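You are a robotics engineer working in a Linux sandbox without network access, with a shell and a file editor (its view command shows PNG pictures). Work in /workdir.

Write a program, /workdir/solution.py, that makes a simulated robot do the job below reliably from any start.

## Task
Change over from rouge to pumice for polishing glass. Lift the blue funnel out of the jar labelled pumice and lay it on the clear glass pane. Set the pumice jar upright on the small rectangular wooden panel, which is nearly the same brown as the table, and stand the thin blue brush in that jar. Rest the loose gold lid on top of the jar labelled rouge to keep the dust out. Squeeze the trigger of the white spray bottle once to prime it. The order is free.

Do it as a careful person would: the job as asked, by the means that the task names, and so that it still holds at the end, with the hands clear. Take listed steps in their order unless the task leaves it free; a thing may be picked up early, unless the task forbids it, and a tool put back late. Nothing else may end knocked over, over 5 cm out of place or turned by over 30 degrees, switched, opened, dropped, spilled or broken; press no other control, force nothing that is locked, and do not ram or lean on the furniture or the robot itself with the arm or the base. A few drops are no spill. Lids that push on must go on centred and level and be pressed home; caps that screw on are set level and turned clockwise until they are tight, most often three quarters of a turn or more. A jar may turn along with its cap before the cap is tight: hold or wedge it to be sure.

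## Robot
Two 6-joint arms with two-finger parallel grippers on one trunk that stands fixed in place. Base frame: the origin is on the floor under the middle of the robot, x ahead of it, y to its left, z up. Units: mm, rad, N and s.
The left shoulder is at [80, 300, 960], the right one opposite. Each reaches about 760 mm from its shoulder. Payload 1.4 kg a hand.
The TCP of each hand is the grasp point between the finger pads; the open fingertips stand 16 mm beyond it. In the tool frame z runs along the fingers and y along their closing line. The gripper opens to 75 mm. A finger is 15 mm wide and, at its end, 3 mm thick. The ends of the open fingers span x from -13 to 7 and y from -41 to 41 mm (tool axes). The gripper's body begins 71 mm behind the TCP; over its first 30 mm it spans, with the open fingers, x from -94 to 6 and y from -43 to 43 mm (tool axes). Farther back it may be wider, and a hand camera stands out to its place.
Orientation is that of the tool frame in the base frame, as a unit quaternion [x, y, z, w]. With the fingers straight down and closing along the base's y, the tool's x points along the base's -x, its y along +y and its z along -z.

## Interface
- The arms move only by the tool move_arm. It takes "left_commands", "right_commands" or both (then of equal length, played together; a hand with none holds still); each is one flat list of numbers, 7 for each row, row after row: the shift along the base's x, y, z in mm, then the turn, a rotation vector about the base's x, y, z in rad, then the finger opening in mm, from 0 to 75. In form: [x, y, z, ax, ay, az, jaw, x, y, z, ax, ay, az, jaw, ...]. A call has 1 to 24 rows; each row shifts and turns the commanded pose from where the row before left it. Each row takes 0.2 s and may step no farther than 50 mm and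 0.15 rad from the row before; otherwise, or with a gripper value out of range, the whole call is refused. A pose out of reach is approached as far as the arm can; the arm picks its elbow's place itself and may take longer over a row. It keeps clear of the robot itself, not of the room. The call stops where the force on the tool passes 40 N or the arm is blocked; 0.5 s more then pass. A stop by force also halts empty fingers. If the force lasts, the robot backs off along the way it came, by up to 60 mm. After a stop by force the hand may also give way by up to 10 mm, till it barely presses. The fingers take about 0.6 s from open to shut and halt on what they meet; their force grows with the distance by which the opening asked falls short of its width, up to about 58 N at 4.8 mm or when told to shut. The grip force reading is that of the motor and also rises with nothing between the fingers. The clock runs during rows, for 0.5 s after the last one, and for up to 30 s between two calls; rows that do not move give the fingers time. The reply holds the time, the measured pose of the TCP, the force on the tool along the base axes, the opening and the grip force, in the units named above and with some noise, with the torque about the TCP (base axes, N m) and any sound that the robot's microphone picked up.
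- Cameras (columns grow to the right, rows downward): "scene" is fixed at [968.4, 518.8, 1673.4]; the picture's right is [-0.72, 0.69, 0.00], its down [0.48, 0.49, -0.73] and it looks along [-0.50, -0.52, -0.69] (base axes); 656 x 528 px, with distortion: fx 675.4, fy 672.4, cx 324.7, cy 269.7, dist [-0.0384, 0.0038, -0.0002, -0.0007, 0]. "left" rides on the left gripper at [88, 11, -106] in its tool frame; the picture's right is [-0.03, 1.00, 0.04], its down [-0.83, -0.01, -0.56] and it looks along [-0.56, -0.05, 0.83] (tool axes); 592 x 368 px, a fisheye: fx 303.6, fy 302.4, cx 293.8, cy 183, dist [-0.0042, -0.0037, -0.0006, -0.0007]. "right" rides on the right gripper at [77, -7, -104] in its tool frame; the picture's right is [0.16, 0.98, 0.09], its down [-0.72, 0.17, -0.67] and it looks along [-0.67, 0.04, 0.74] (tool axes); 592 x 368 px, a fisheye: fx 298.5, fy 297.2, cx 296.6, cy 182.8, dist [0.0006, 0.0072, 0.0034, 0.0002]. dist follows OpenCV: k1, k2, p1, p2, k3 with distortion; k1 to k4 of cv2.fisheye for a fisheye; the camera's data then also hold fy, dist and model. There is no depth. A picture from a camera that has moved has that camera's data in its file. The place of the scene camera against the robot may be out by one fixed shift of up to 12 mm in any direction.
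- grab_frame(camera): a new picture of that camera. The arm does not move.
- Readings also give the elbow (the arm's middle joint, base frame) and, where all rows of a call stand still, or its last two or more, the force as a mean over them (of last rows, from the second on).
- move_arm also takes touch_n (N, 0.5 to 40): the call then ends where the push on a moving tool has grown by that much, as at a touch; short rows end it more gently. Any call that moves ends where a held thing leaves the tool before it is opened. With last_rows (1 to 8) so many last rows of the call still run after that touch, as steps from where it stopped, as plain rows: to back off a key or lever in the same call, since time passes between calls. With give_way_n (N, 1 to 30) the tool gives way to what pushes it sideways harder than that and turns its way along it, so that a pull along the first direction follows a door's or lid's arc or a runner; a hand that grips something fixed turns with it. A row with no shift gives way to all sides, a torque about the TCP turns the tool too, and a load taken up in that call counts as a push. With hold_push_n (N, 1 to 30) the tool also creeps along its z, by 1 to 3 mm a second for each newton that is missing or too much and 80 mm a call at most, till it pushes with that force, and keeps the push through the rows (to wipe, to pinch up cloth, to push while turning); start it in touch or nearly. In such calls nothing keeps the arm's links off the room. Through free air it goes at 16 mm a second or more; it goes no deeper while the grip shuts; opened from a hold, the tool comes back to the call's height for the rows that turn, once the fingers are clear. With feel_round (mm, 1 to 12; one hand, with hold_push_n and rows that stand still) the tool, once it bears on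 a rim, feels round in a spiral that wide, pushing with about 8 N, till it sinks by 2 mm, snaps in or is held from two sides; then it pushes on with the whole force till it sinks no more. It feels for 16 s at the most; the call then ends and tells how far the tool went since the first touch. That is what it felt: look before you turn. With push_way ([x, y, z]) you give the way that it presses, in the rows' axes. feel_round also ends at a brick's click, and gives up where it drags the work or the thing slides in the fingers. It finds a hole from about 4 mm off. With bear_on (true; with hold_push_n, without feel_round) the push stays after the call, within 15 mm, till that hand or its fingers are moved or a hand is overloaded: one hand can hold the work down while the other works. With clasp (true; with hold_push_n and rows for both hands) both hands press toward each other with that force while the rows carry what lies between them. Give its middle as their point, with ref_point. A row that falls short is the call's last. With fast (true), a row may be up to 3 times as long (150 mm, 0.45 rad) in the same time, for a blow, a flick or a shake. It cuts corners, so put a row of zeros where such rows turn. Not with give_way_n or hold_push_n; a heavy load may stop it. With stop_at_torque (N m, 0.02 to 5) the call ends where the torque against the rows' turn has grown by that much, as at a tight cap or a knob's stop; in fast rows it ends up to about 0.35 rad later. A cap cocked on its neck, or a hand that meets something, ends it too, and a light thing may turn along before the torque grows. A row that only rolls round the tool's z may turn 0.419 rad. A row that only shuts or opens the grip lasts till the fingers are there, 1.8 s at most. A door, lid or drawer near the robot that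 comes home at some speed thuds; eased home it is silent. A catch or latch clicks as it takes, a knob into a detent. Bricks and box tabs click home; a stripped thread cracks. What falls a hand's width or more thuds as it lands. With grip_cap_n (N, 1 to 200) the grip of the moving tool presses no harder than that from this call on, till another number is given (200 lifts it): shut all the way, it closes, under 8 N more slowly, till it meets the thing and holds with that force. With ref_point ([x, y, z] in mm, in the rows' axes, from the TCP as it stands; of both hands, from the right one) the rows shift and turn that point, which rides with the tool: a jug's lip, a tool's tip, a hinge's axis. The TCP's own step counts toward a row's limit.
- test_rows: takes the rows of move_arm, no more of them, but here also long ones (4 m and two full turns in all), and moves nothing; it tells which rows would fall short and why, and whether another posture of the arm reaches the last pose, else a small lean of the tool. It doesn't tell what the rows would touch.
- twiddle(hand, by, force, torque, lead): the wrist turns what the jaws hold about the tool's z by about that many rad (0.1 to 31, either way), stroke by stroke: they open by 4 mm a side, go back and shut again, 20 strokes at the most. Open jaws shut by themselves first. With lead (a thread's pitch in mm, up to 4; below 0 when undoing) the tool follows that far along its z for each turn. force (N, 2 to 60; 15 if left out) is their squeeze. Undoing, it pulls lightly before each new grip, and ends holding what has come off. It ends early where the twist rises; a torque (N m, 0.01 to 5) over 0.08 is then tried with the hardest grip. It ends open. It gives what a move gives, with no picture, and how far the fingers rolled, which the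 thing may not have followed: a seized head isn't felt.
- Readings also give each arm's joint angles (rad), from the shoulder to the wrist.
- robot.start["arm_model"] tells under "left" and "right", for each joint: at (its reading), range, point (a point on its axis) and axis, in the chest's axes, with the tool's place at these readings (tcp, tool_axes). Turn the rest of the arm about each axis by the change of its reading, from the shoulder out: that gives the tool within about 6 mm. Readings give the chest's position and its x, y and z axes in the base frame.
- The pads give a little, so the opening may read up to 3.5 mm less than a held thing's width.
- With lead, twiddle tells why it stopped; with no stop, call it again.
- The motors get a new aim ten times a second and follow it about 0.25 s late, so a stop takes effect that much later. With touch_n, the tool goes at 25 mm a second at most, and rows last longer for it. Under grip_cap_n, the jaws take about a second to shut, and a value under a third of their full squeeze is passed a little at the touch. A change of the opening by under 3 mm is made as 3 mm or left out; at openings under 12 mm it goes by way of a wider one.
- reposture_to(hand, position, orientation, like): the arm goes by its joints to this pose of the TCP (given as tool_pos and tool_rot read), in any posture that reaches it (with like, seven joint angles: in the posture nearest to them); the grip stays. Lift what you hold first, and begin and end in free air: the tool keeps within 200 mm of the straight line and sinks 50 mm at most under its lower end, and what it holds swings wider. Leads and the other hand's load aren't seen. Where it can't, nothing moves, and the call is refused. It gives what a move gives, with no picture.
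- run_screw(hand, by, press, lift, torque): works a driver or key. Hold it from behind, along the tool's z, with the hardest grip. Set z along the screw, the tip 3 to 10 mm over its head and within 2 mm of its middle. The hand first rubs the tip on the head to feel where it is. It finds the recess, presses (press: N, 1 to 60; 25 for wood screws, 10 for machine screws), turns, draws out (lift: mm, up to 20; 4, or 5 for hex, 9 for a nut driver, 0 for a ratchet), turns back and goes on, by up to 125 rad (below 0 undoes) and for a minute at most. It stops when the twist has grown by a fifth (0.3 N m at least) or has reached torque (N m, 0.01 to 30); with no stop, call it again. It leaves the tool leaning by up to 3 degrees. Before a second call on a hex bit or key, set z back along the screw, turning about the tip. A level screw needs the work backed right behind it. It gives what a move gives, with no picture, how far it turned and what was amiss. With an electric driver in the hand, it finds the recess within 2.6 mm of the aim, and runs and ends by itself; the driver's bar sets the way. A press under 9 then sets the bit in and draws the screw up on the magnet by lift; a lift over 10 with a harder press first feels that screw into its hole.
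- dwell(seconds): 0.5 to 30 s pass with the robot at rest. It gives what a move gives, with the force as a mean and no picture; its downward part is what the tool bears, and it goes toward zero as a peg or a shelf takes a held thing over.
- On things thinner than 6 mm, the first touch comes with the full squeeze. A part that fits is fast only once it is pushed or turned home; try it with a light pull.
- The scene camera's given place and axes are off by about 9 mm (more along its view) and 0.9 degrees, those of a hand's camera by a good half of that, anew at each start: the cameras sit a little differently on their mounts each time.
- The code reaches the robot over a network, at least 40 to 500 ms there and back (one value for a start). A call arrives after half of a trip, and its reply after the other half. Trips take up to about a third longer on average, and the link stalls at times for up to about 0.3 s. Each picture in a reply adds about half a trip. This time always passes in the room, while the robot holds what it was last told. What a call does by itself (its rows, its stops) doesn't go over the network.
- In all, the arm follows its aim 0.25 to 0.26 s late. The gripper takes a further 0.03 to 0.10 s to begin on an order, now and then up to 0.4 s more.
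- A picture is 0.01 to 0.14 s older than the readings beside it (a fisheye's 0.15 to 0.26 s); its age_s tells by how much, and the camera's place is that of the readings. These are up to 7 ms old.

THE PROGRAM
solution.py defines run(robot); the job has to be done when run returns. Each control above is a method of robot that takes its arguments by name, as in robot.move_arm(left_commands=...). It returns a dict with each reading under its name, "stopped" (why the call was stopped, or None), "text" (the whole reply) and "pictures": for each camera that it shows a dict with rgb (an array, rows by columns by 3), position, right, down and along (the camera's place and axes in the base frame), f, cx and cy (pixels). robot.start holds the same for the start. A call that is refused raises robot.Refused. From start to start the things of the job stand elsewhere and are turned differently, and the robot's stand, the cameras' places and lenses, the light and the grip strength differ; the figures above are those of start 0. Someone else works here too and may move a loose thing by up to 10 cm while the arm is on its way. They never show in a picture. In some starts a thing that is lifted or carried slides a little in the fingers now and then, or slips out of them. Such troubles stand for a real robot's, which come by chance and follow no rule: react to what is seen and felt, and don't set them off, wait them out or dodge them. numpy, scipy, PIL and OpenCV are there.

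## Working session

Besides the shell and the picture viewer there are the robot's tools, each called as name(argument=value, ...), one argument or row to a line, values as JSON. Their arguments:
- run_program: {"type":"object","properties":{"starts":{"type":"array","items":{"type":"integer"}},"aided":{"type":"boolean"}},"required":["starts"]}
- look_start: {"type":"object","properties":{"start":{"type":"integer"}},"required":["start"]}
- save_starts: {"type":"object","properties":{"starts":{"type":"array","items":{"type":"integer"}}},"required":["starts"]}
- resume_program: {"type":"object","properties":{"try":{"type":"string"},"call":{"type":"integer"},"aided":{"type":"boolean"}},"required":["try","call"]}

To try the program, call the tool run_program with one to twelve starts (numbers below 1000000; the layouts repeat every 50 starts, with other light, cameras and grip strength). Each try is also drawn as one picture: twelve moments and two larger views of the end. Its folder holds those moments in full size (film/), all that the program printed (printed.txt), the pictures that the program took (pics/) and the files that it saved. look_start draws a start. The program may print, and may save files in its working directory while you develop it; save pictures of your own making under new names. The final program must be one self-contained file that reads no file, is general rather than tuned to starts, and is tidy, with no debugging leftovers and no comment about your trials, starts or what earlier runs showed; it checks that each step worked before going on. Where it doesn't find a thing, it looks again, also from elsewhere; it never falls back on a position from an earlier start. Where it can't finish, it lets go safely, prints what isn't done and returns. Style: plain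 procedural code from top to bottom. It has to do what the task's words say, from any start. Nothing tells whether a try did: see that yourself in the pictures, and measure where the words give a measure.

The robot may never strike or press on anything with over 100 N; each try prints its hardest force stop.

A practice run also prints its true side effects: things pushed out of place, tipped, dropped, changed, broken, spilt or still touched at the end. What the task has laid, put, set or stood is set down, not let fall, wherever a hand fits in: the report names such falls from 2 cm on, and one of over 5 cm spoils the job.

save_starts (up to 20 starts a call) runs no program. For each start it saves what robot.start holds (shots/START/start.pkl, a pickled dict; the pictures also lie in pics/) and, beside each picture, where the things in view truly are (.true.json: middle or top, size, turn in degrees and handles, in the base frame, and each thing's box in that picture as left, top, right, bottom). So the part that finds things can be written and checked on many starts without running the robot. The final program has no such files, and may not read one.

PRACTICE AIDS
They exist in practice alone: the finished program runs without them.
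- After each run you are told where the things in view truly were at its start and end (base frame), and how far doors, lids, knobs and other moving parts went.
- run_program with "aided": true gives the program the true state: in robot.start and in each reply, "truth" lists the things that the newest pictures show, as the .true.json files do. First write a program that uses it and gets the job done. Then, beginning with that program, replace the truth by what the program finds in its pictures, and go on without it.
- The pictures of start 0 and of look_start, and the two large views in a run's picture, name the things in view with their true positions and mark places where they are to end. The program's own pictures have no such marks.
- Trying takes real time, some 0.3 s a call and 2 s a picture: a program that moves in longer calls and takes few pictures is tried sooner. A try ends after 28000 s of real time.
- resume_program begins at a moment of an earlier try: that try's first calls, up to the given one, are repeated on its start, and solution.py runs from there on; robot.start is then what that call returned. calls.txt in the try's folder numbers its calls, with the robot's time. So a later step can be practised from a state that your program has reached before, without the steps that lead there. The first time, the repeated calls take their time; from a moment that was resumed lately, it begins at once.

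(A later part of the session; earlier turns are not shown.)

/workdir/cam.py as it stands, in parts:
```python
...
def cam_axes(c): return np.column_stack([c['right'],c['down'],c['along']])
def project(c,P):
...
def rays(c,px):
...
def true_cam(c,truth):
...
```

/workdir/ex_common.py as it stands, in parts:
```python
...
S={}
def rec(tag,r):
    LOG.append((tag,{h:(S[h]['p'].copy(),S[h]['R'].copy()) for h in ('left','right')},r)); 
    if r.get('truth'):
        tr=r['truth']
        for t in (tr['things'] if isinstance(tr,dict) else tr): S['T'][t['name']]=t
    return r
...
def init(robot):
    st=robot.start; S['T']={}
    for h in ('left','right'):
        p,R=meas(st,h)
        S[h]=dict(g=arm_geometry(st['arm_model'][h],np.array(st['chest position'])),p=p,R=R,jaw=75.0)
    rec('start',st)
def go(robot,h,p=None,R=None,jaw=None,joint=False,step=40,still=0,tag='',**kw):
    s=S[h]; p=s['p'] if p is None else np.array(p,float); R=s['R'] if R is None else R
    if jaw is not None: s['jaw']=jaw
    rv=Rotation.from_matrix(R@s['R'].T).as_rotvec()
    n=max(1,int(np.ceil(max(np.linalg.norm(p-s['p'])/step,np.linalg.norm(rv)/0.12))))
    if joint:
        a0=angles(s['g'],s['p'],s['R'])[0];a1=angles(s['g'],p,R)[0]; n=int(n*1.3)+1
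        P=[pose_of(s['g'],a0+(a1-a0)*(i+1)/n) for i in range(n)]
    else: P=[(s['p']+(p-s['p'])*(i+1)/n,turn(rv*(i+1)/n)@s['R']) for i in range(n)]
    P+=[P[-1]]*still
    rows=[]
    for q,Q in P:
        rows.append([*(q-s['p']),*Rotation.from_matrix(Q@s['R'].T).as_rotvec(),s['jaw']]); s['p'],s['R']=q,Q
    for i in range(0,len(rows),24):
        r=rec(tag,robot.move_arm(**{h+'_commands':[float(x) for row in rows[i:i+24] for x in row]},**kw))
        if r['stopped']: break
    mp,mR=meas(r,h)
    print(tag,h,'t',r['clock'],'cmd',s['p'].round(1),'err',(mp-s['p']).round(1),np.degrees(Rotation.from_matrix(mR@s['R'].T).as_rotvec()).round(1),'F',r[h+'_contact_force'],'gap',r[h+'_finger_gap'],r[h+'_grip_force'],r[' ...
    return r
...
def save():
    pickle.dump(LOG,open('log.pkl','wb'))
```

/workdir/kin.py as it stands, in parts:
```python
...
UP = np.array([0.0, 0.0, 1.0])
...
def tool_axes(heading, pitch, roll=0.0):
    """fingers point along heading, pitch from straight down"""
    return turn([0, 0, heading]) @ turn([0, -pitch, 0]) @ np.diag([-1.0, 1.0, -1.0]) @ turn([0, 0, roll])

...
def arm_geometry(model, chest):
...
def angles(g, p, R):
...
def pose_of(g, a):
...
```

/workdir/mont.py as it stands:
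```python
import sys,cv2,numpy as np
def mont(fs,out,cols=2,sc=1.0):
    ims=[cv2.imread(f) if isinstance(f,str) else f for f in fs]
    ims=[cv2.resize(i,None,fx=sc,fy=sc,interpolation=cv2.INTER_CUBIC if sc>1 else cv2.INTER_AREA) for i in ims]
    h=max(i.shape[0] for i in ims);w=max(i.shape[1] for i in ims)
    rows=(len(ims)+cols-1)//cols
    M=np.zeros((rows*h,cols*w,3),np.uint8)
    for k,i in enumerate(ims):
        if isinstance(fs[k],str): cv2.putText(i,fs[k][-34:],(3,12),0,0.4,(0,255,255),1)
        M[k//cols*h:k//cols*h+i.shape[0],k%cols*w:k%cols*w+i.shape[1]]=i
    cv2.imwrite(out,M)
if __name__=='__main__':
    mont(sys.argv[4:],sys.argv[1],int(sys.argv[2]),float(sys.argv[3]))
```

View /workdir/v/a.png

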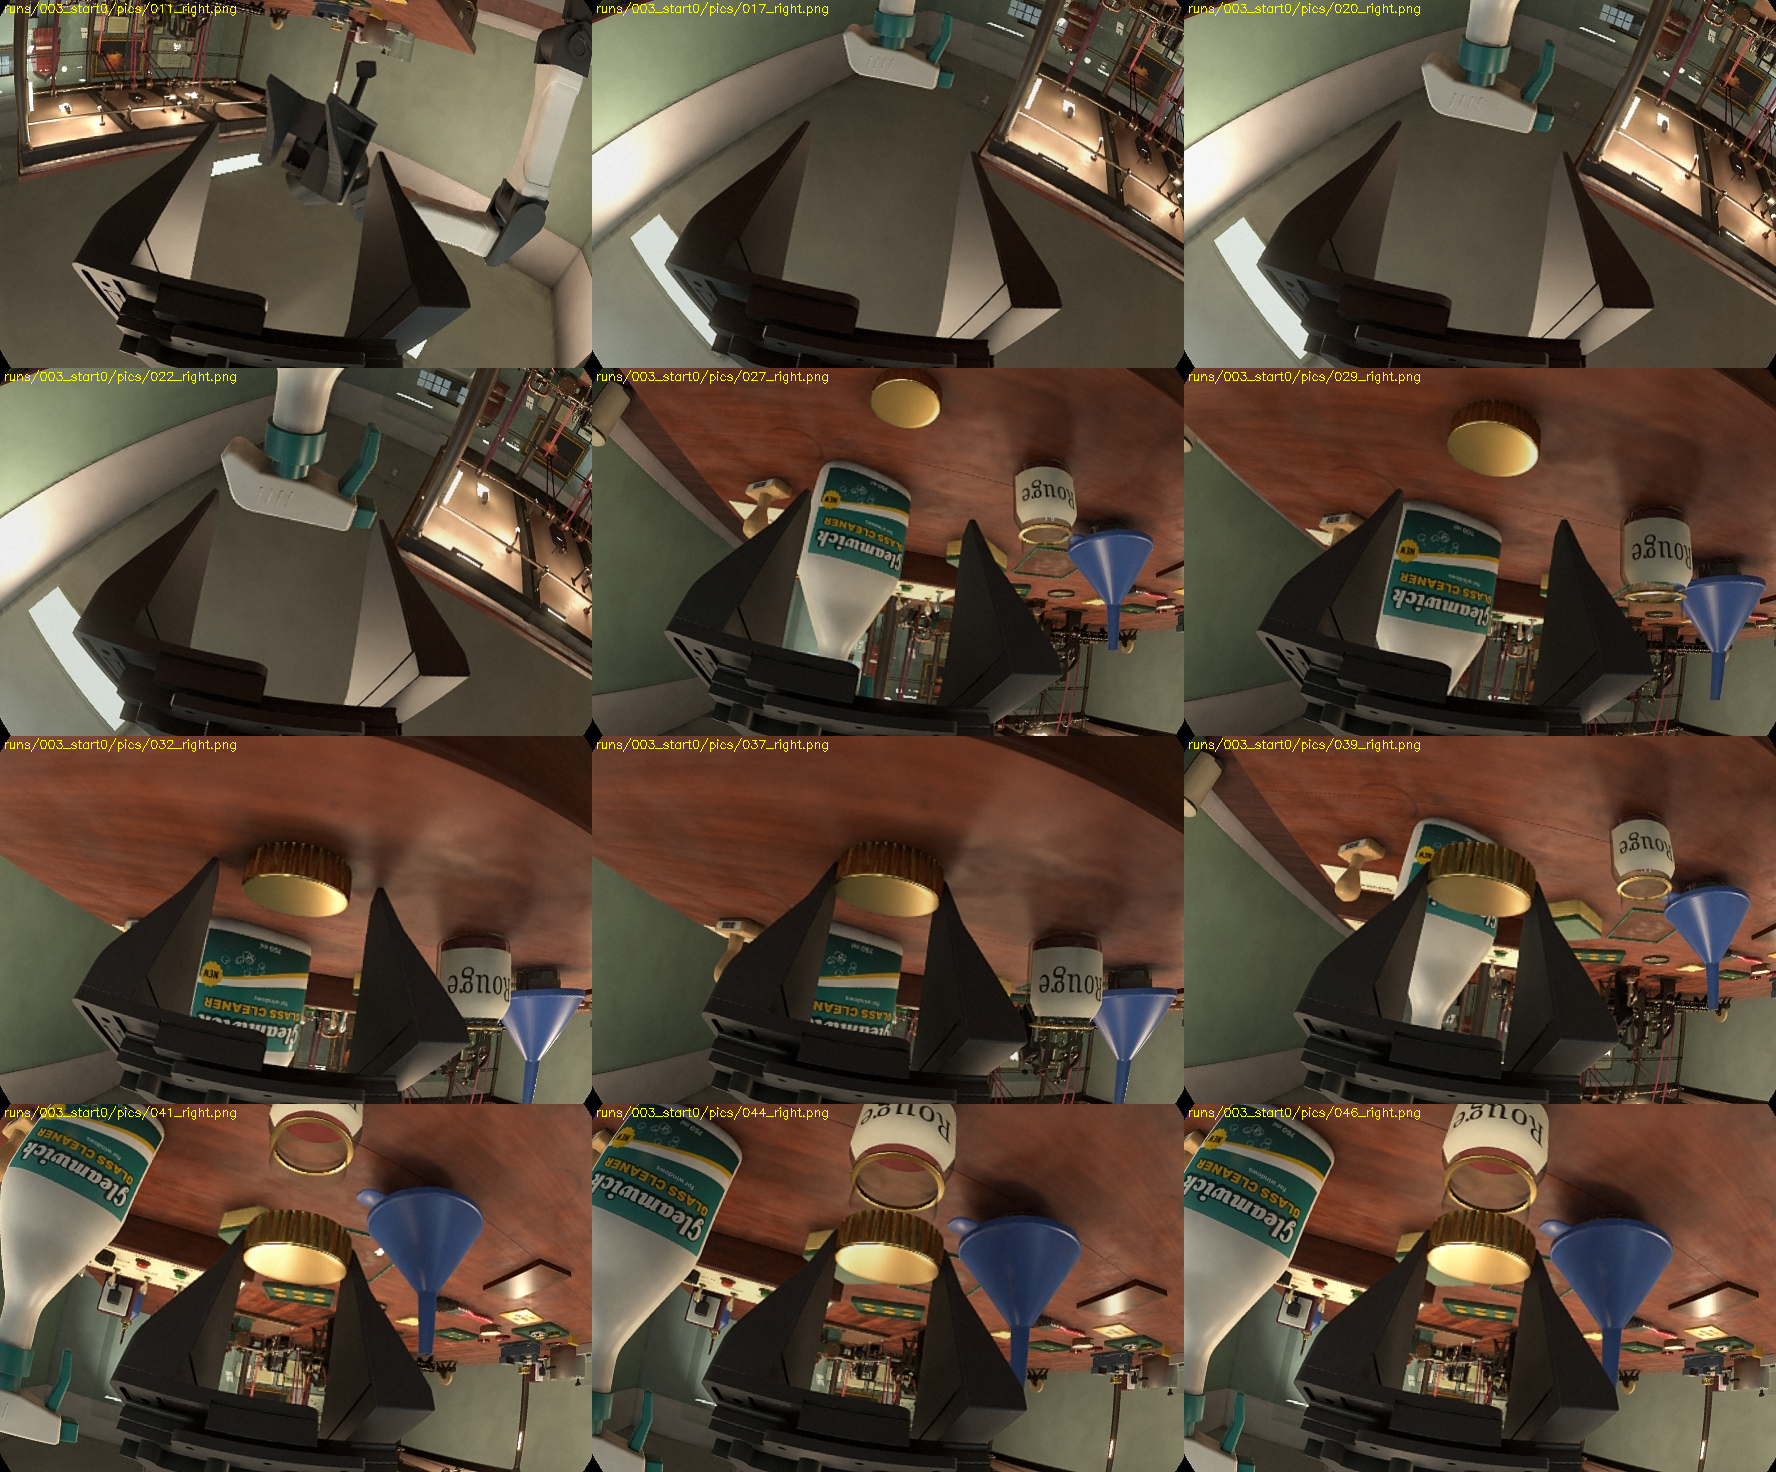

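```bash
cd /workdir && python3 mont.py v/a.png 3 1 runs/003_start0/pics/{056,060,065,070,079,082,084,100,108,110,113,115}_left.png; python3 - <<'E'
import pickle
from cam import *
np.set_printoptions(precision=3,suppress=True)
L=pickle.load(open('runs/003_start0/log.pkl','rb'))
st=L[0][2]; g=arm_geometry(st['arm_model']['left'],np.array(st['chest position']))
for i,(tag,cmd,r) in enumerate(L):
    if 'clock' in r and 72<r['clock']<95:
        a,sl=angles(g,*cmd['left'])
        print(i,tag,g['zero']+g['sign']*a,round(sl,1),np.delete(r['left_joint angles'],2), [l for l in r['text'].split('\n') if not l.startswith(('left_','right_','chest','clock','left joints'))])
E
```

```text
51 shut [ 0.541  0.471  1.604 -0.183  1.571 -0.   ] 115.3 [ 0.541  0.471  1.6   -0.18   1.566 -0.003] []
53 lift [ 0.541  0.436  1.314  0.141  1.571 -0.   ] 72.6 [ 0.539  0.468  1.318  0.147  1.564 -0.003] []
56 over [0.401 1.117 0.24  0.534 1.577 0.002] -25.5 [ 0.431  1.061  0.309  0.539  1.564 -0.005] ['left hand out of reach, approached as far as the arm can: row 4 (row 4: the arm is stretched; short by 38.0 mm and 0.035 rad)']
58 over [ 0.395  1.236  0.24   0.415  1.571 -0.   ] -9.0 [ 0.424  0.951  0.794  0.183  1.562 -0.005] []
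60 down [ 0.395  1.209  0.447  0.236  1.571 -0.   ] 2.7 [ 0.426  0.951  0.796  0.18   1.562 -0.005] ["stopped in row 2 (left hand): the force on the tool changed by as much as was asked; the commanded pose now lies on the row's line, as far along as the tool got"]
63 open [ 0.395  1.209  0.447  0.236  1.571 -0.   ] 2.7 [ 0.426  0.953  0.792  0.185  1.562 -0.005] []
64 up [ 0.427  0.778  0.775  0.379  1.565 -0.005] 18.3 [ 0.428  0.791  0.789  0.365  1.562 -0.005] []
66 jar [0.541 0.388 1.308 0.695 1.571 0.   ] 71.9 [ 0.538  0.398  1.304  0.682  1.566 -0.005] []
68 jar [0.541 0.586 1.217 0.588 1.571 0.   ] 60.3 [ 0.539  0.567  1.244  0.581  1.567 -0.003] []
70 jar [0.541 0.825 1.02  0.547 1.571 0.   ] 38.7 [ 0.539  0.766  1.035  0.499  1.576 -0.007] []
72 shut [0.541 0.825 1.02  0.547 1.571 0.   ] 38.7 [ 0.541  0.805  1.025  0.532  1.564 -0.002] []
74 lift [0.541 0.864 0.71  0.818 1.571 0.   ] 14.1 [ 0.539  0.841  0.73   0.801  1.562 -0.002] []
```

View /workdir/v/a.png

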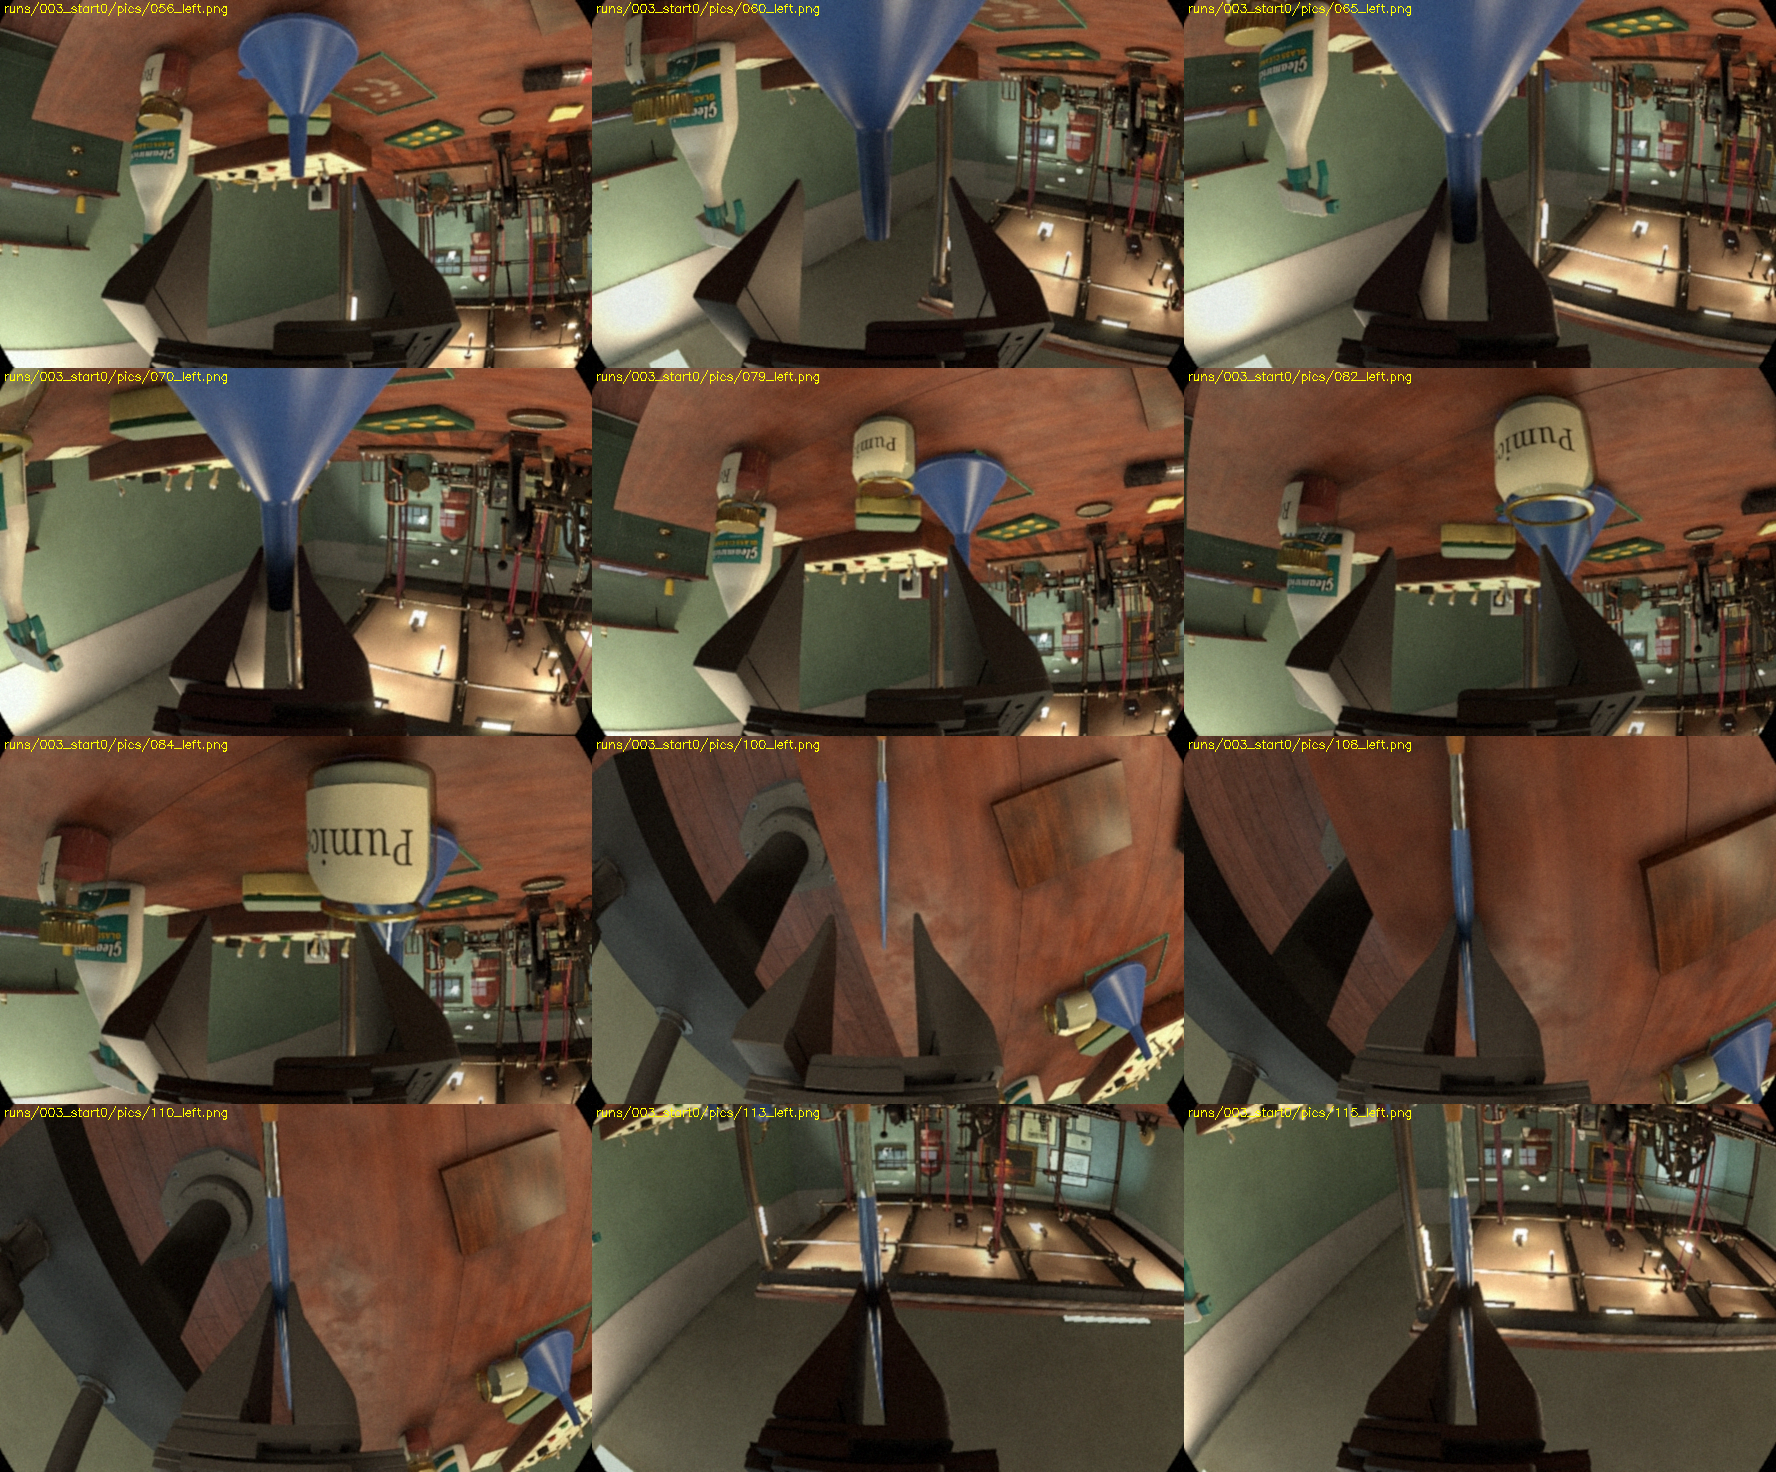

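```bash
cd /workdir && python3 - <<'E'
import pickle
from cam import *
from mont import mont
L=pickle.load(open('runs/003_start0/log.pkl','rb'))
for i in range(64,73):
    print(i,L[i][0],L[i][2].get('left_tool_pos'),[(t['centre'],t['yaw'],t['tilt']) for t in L[i][2]['truth'] if t['name']=='jar of pumice'])
def crop(n,x,y,w,h,s):
    im=cv2.imread(f'runs/003_start0/pics/{n}.png')[y:y+h,x:x+w]
    im=cv2.resize(im,None,fx=s,fy=s,interpolation=cv2.INTER_CUBIC); im=(255*(im/255)**0.75).astype(np.uint8)
    return im if 'scene' in n else im[::-1,::-1].copy()
mont([crop('022_right',200,0,200,180,3),crop('044_right',200,0,200,190,3),crop('052_right',200,0,200,180,3),crop('082_left',260,10,200,180,3),crop('011_right',230,50,200,180,3),crop('023_scene',70,0,300,270,2)],'v/a.png',3)
E
```

```text
64 up [661.1, 24.9, 1075.0] [([572.0, -8.0, 919.0], -88.0, 0)]
65 pic done None [([572.0, -8.0, 919.0], -88.0, 0)]
66 jar [494.3, 40.2, 1026.1] [([572.0, -8.0, 919.0], -88.0, 0)]
67 pic jar None [([572.0, -8.0, 919.0], -88.0, 0)]
68 jar [527.5, 19.5, 976.5] [([559.0, 40.0, 919.0], -88.0, 0)]
69 pic jar None [([556.0, 53.0, 919.0], -87.0, 0)]
70 jar [580.0, -9.8, 960.2] [([586.0, 37.0, 923.0], -88.0, 24)]
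71 pic jar None [([586.0, 37.0, 923.0], -88.0, 24)]
72 shut [574.0, -10.3, 936.9] [([623.0, -11.0, 912.0], -79.0, 82)]
```

View /workdir/v/a.png

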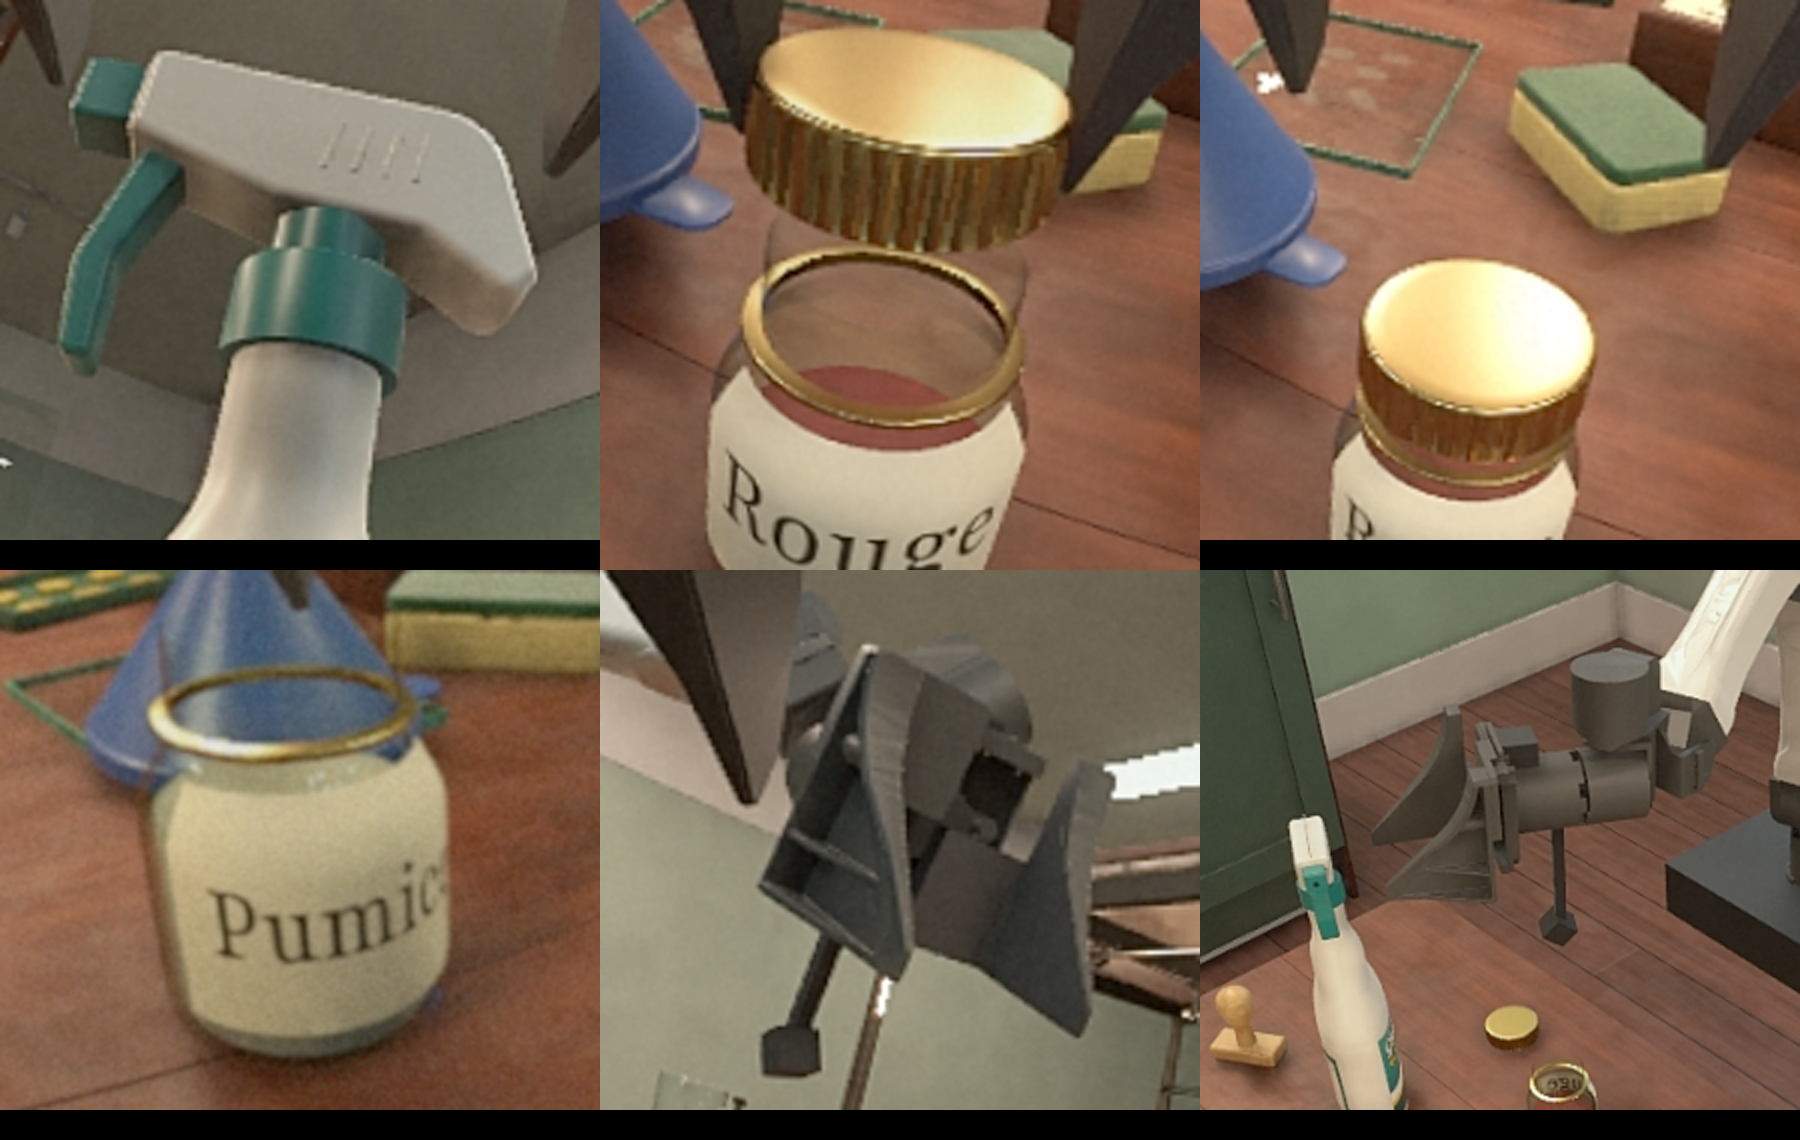

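```bash
cd /workdir
python3 - <<'E'
import pickle,json
from cam import *
from mont import mont
np.set_printoptions(precision=1,suppress=True,linewidth=150)
R_=[]
for s in range(20):
    d=pickle.load(open(f'shots/{s}/start.pkl','rb'))
    for h in('left','right'):
        c=d['pictures'][h]; R=Rotation.from_quat(d[h+'_tool_rot']).as_matrix(); p=np.array(d[h+'_tool_pos'])
        top=R.T@rays(c,[c['cx'],0]); A=R.T@cam_axes(c)
        R_.append([*(R.T@(c['position']-p)),np.degrees(np.arctan2(-top[0],top[2])),np.degrees(np.arcsin(A[1,2])),np.degrees(np.arcsin(A[1,1])),*project(c,p+R@[0,0,16])])
    c=d['pictures']['scene']; cc,x,n,e=true_cam(c,json.load(open(f'shots/{s}/pics/000_scene.true.json'))['things'])
    print(s,n,round(e,2),x[:3],np.degrees(x[3:]),project(cc,[550,0,880])-project(c,[550,0,880]))
R_=np.array(R_); print(R_.min(0));print(R_.mean(0));print(R_.max(0))
mont([f'shots/{s}/pics/000_{h}.png' for s in range(1,11) for h in('left','right')],'v/a.png',5,0.65)
E
```

```text
0 4 0.43 [0.7 1.2 3.2] [-0.2 -0.8  1.1] [14.9 -3.9]
1 3 0.53 [ 4.4 -4.1  4.8] [-0.3 -0.4 -0.6] [4.  2.9]
2 4 0.35 [-2.7 -3.7  0.2] [-0.5 -0.  -0.6] [-8.3  4.7]
3 4 4.66 [  0.8 -14.9  20. ] [ 0.3 -0.5 -0.6] [ 1.7 -0. ]
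4 4 0.34 [ 6.6 10.   3.2] [-0.3  0.   0.9] [ 7.9 -0.3]
5 6 0.55 [-6.   1.6 16.6] [ 0.6  0.7 -0.8] [-8.  -4.4]
6 5 0.45 [-6.   1.2 -0.9] [-0.2 -0.8 -0.3] [-4.  -5.3]
7 4 0.71 [  0.3 -11.1  -4.8] [ 0.8  1.2 -0.2] [-11.3   2.7]
8 5 0.55 [  2.1 -10.9  -5.6] [ 0.3 -0.1 -0.1] [ 0.4 -0.8]
9 5 0.32 [11.2  4.7  9.8] [ 1.3  0.2 -1.2] [ -8.8 -12.3]
10 5 0.4 [ 3.6  1.2 -1.2] [ 0.6 -0.2  0.8] [ 5.7 -9.4]
11 4 0.43 [ 4.1  1.5 -1.2] [-0.6 -1.  -0.2] [9.3 3.4]
12 5 0.34 [ 1.4 11.5 -2. ] [-0.2  0.9  0.5] [-0.5 -4.5]
13 6 2.3 [ 1.   3.  -1.6] [-0.6  0.6  0.8] [ 7.3 -6.6]
14 5 0.53 [ -1.3 -12.1   1.3] [ 0.3  0.9 -0.9] [-13.   2.]
15 5 0.52 [ -8.1   4.  -12. ] [0.1 0.9 0. ] [13.3  2.2]
16 4 0.38 [  6.5  -4.6 -10.3] [ 0.6 -0.   0. ] [ 2.9 -7.5]
17 5 0.47 [ -5.8  -8.8 -13.2] [-0.9 -0.7  0.8] [ 12.8 -19.1]
18 4 0.52 [ -1.3 -17.   -7.6] [ 0.6  0.8 -0.3] [-9.9 -5.5]
19 4 0.3 [ 5.3 -2.6 -1.2] [ 1.1 -0.1 -0.2] [-6.8 -9.3]
[  76.3  -12.3 -106.9   -5.2   -7.2  -10.5  255.2  129.7]
[  81.8    0.4 -103.1    2.3   -0.2    0.3  296.2  167. ]
[  88.    13.7 -100.     9.9    7.    10.1  331.6  198.7]
```

View /workdir/v/a.png

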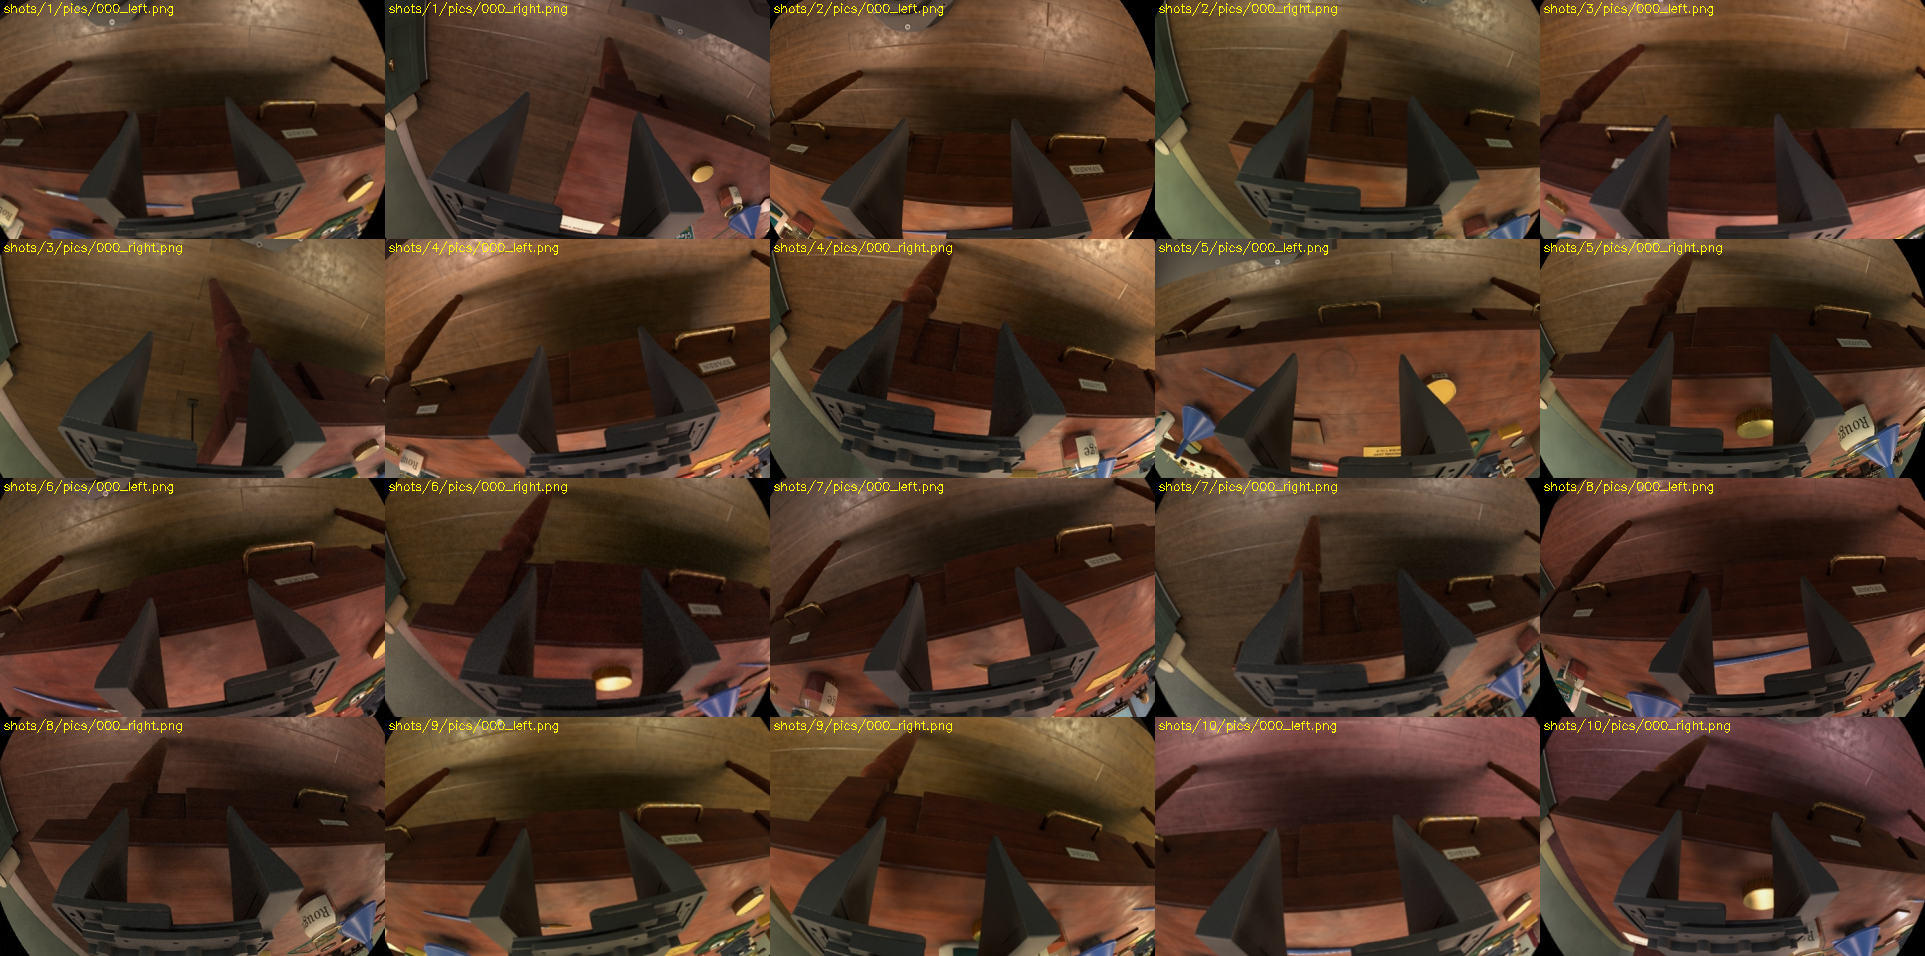

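```bash
cd /workdir && cat > ex3.py <<'E'
SOLIDS = {
 'funnel': [(0,0,60,0,22),(0,0,46,22,38),(0,0,33,38,54),(0,0,22,54,70),(0,0,10,70,126)],
 'jar of pumice': [(0,0,28,0,80)], 'jar of rouge': [(0,0,28,0,85)], 'lid': [(0,0,24,0,15)],
 'spray bottle': [(27,0,30,0,135),(-27,0,30,0,135),(12,0,28,0,170),(-12,0,28,0,170),(0,0,19,0,240),(25,0,14,228,270),(0,0,14,240,270),(-25,0,14,240,270),(-45,0,12,203,270)]}
def obstacles():
    out=[]
    for n,L in SOLIDS.items():
        t=S['T'][n]; c=S['T']['jar of pumice' if n=='funnel' else n]['centre']; a=np.radians(t['yaw'])
        for x,y,r,z0,z1 in L: out.append([c[0]+x*np.cos(a),c[1]+x*np.sin(a),r,z0+t['foot_top_z'][0],z1+t['foot_top_z'][0]])
    return np.array(out)
def balls(g,a,jaw=75):
    p,R=pose_of(g,a); j=jaw/2
    B=[[x,s*(j+y),z,r] for s in(-1,1) for x,y,z,r in((-3,2,8,9),(-6,4,-10,13),(-12,7,-32,18),(-12,12,-58,20),(-45,10,-62,20),(-78,8,-68,18))]
    B+=[[-44,0,-90,48],[-44,0,-125,34],[-44,0,-165,36],[85,0,-108,24],[55,0,-112,14],[25,0,-116,14]]
    B=np.array(B,float); B[:,:3]=B[:,:3]@R.T+p
    ahead=np.array([np.cos(a[0]),np.sin(a[0]),0]); t=np.cumsum(a[1:4]); d=np.outer(np.sin(t),ahead)+np.outer(np.cos(t),UP)
    w=p+R@g['wrist']; j4=w-74*d[2]; top=-np.cos(t[2])*ahead+np.sin(t[2])*UP
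    return np.r_[B,[[*(w+top*62),42]],[[*(j4-d[1]*k),42] for k in(0,60,120,180,250)]]
def room(g,a,O):
    B=balls(g,a)[:,None]
    dr=np.maximum(np.hypot(B[...,0]-O[:,0],B[...,1]-O[:,1])-O[:,2],0); dz=np.maximum(np.maximum(O[:,3]-B[...,2],B[...,2]-O[:,4]),0)
    return min((np.hypot(dr,dz)-B[...,3]).min(),(B[...,2]-B[...,3]).min()-S['T']['lid']['foot_top_z'][0]+5)
def travel(robot,h,a1,jaw,tag):
    g=S[h]['g']; O=obstacles(); a0=angles(g,S[h]['p'],S[h]['R'])[0]
    home=lambda y:np.array([y,-0.3,1.2,1.65,0,0])
    best=None
    for via in ([],[home(a1[0])*.5+a1*.5],[home(a0[0])*.5+a0*.5,home(a1[0])*.5+a1*.5],[home(a0[0]),home(a1[0])]):
        W=[a0]+via+[a1]; c=min(room(g,u+(v-u)*t,O) for u,v in zip(W,W[1:]) for t in np.linspace(0,1,15))
        if c>17: break
    else: print('no path',tag); return False
    for a in W[1:]: go(robot,h,*pose_of(g,a),joint=True,jaw=jaw,tag=tag,still=1)
    return True
def run(robot):
    init(robot); T=S['T']
    def pic(c,tag=''): rec('pic '+tag,robot.grab_frame(camera=c))
    def view(h,tag,c,pitch,d,hd=None,jaw=75,up=0,spread=1.):
        g=S[h]['g']; O=obstacles(); best=None
        if hd is None: hd=np.arctan2(c[1]-g['base'][1],c[0]-g['base'][0])
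        for dh in np.arange(-4,5)*.2*spread:
            for dp in np.arange(-2,6)*.12:
                R=tool_axes(hd+dh,pitch+dp); a,sl=angles(g,np.array(c)-R[:,2]*d+UP*up,R)
                if sl<5 or (a<g['low']+.05).any() or (a>g['high']-.05).any() or room(g,a,O)<20: continue
                s=abs(dh)+abs(dp)
                if best is None or s<best[0]: best=s,a
        if best is None: print('no pose',tag); return
        if travel(robot,h,best[1],jaw,tag): pic(h,tag)
    try:
        tz=T['lid']['foot_top_z'][0]
        at=lambda n,z:[*T[n]['centre'][:2],tz+z]
        for h,sg in (('left',1),('right',-1)):
            go(robot,h,[S[h]['p'][0],S[h]['p'][1],max(1010,S[h]['p'][2])],tag='up')
            travel(robot,h,np.array([-0.1*sg,0.1,1.15,1.72,0,0]),75,'s0'); pic(h,'s0')
            travel(robot,h,np.array([-0.55*sg,-0.1,1.1,1.72,0,0]),30,'s1'); pic(h,'s1')
            travel(robot,h,np.array([0.1*sg,-0.3,1.2,1.72,0,0]),75,'s2'); pic(h,'s2')
        pic('scene')
        h='right'
        view(h,'lid1',at('lid',10),0.3,130)
        view(h,'lid2',at('lid',10),0.3,50)
        view(h,'rouge1',at('jar of rouge',80),0.35,110)
        view(h,'rouge2',at('jar of rouge',80),0.35,8,up=36,jaw=46)
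        hd=np.radians(T['spray bottle']['yaw']+90)
        view(h,'bottle0',at('spray bottle',200),0.9,170,hd)
        view(h,'bottle1',at('spray bottle',218),1.5,100,hd,spread=0)
        view(h,'bottle2',at('spray bottle',218),1.57,55,hd,spread=0)
        pic('left','other')
        travel(robot,h,np.array([0.5,-0.2,1.2,1.5,0,0]),75,'park')
        h='left'
        view(h,'funnel1',at('jar of pumice',130),0.7,130)
        view(h,'funnel2',at('jar of pumice',132),1.25,45)
        view(h,'rougeL',at('jar of rouge',50),0.7,80)
        view(h,'panel',at('spare floor panel',10),0.5,150)
        pic('right','other')
        y=T['art brush']['yaw']; hd=np.radians((y+90)%180-90)
        view(h,'brush1',at('art brush',5),0,120,hd,jaw=40,spread=0)
        view(h,'brush2',at('art brush',5),0,45,hd,jaw=40,spread=0)
        pic('scene')
    finally:
        save()
E
sed -i "s/^    print(tag,h,'t'/    if S.get('verbose'): print(tag,h,'t'/" ex_common.py; cat kin.py ex_common.py ex3.py > solution.py
```

```text
(no output)
```

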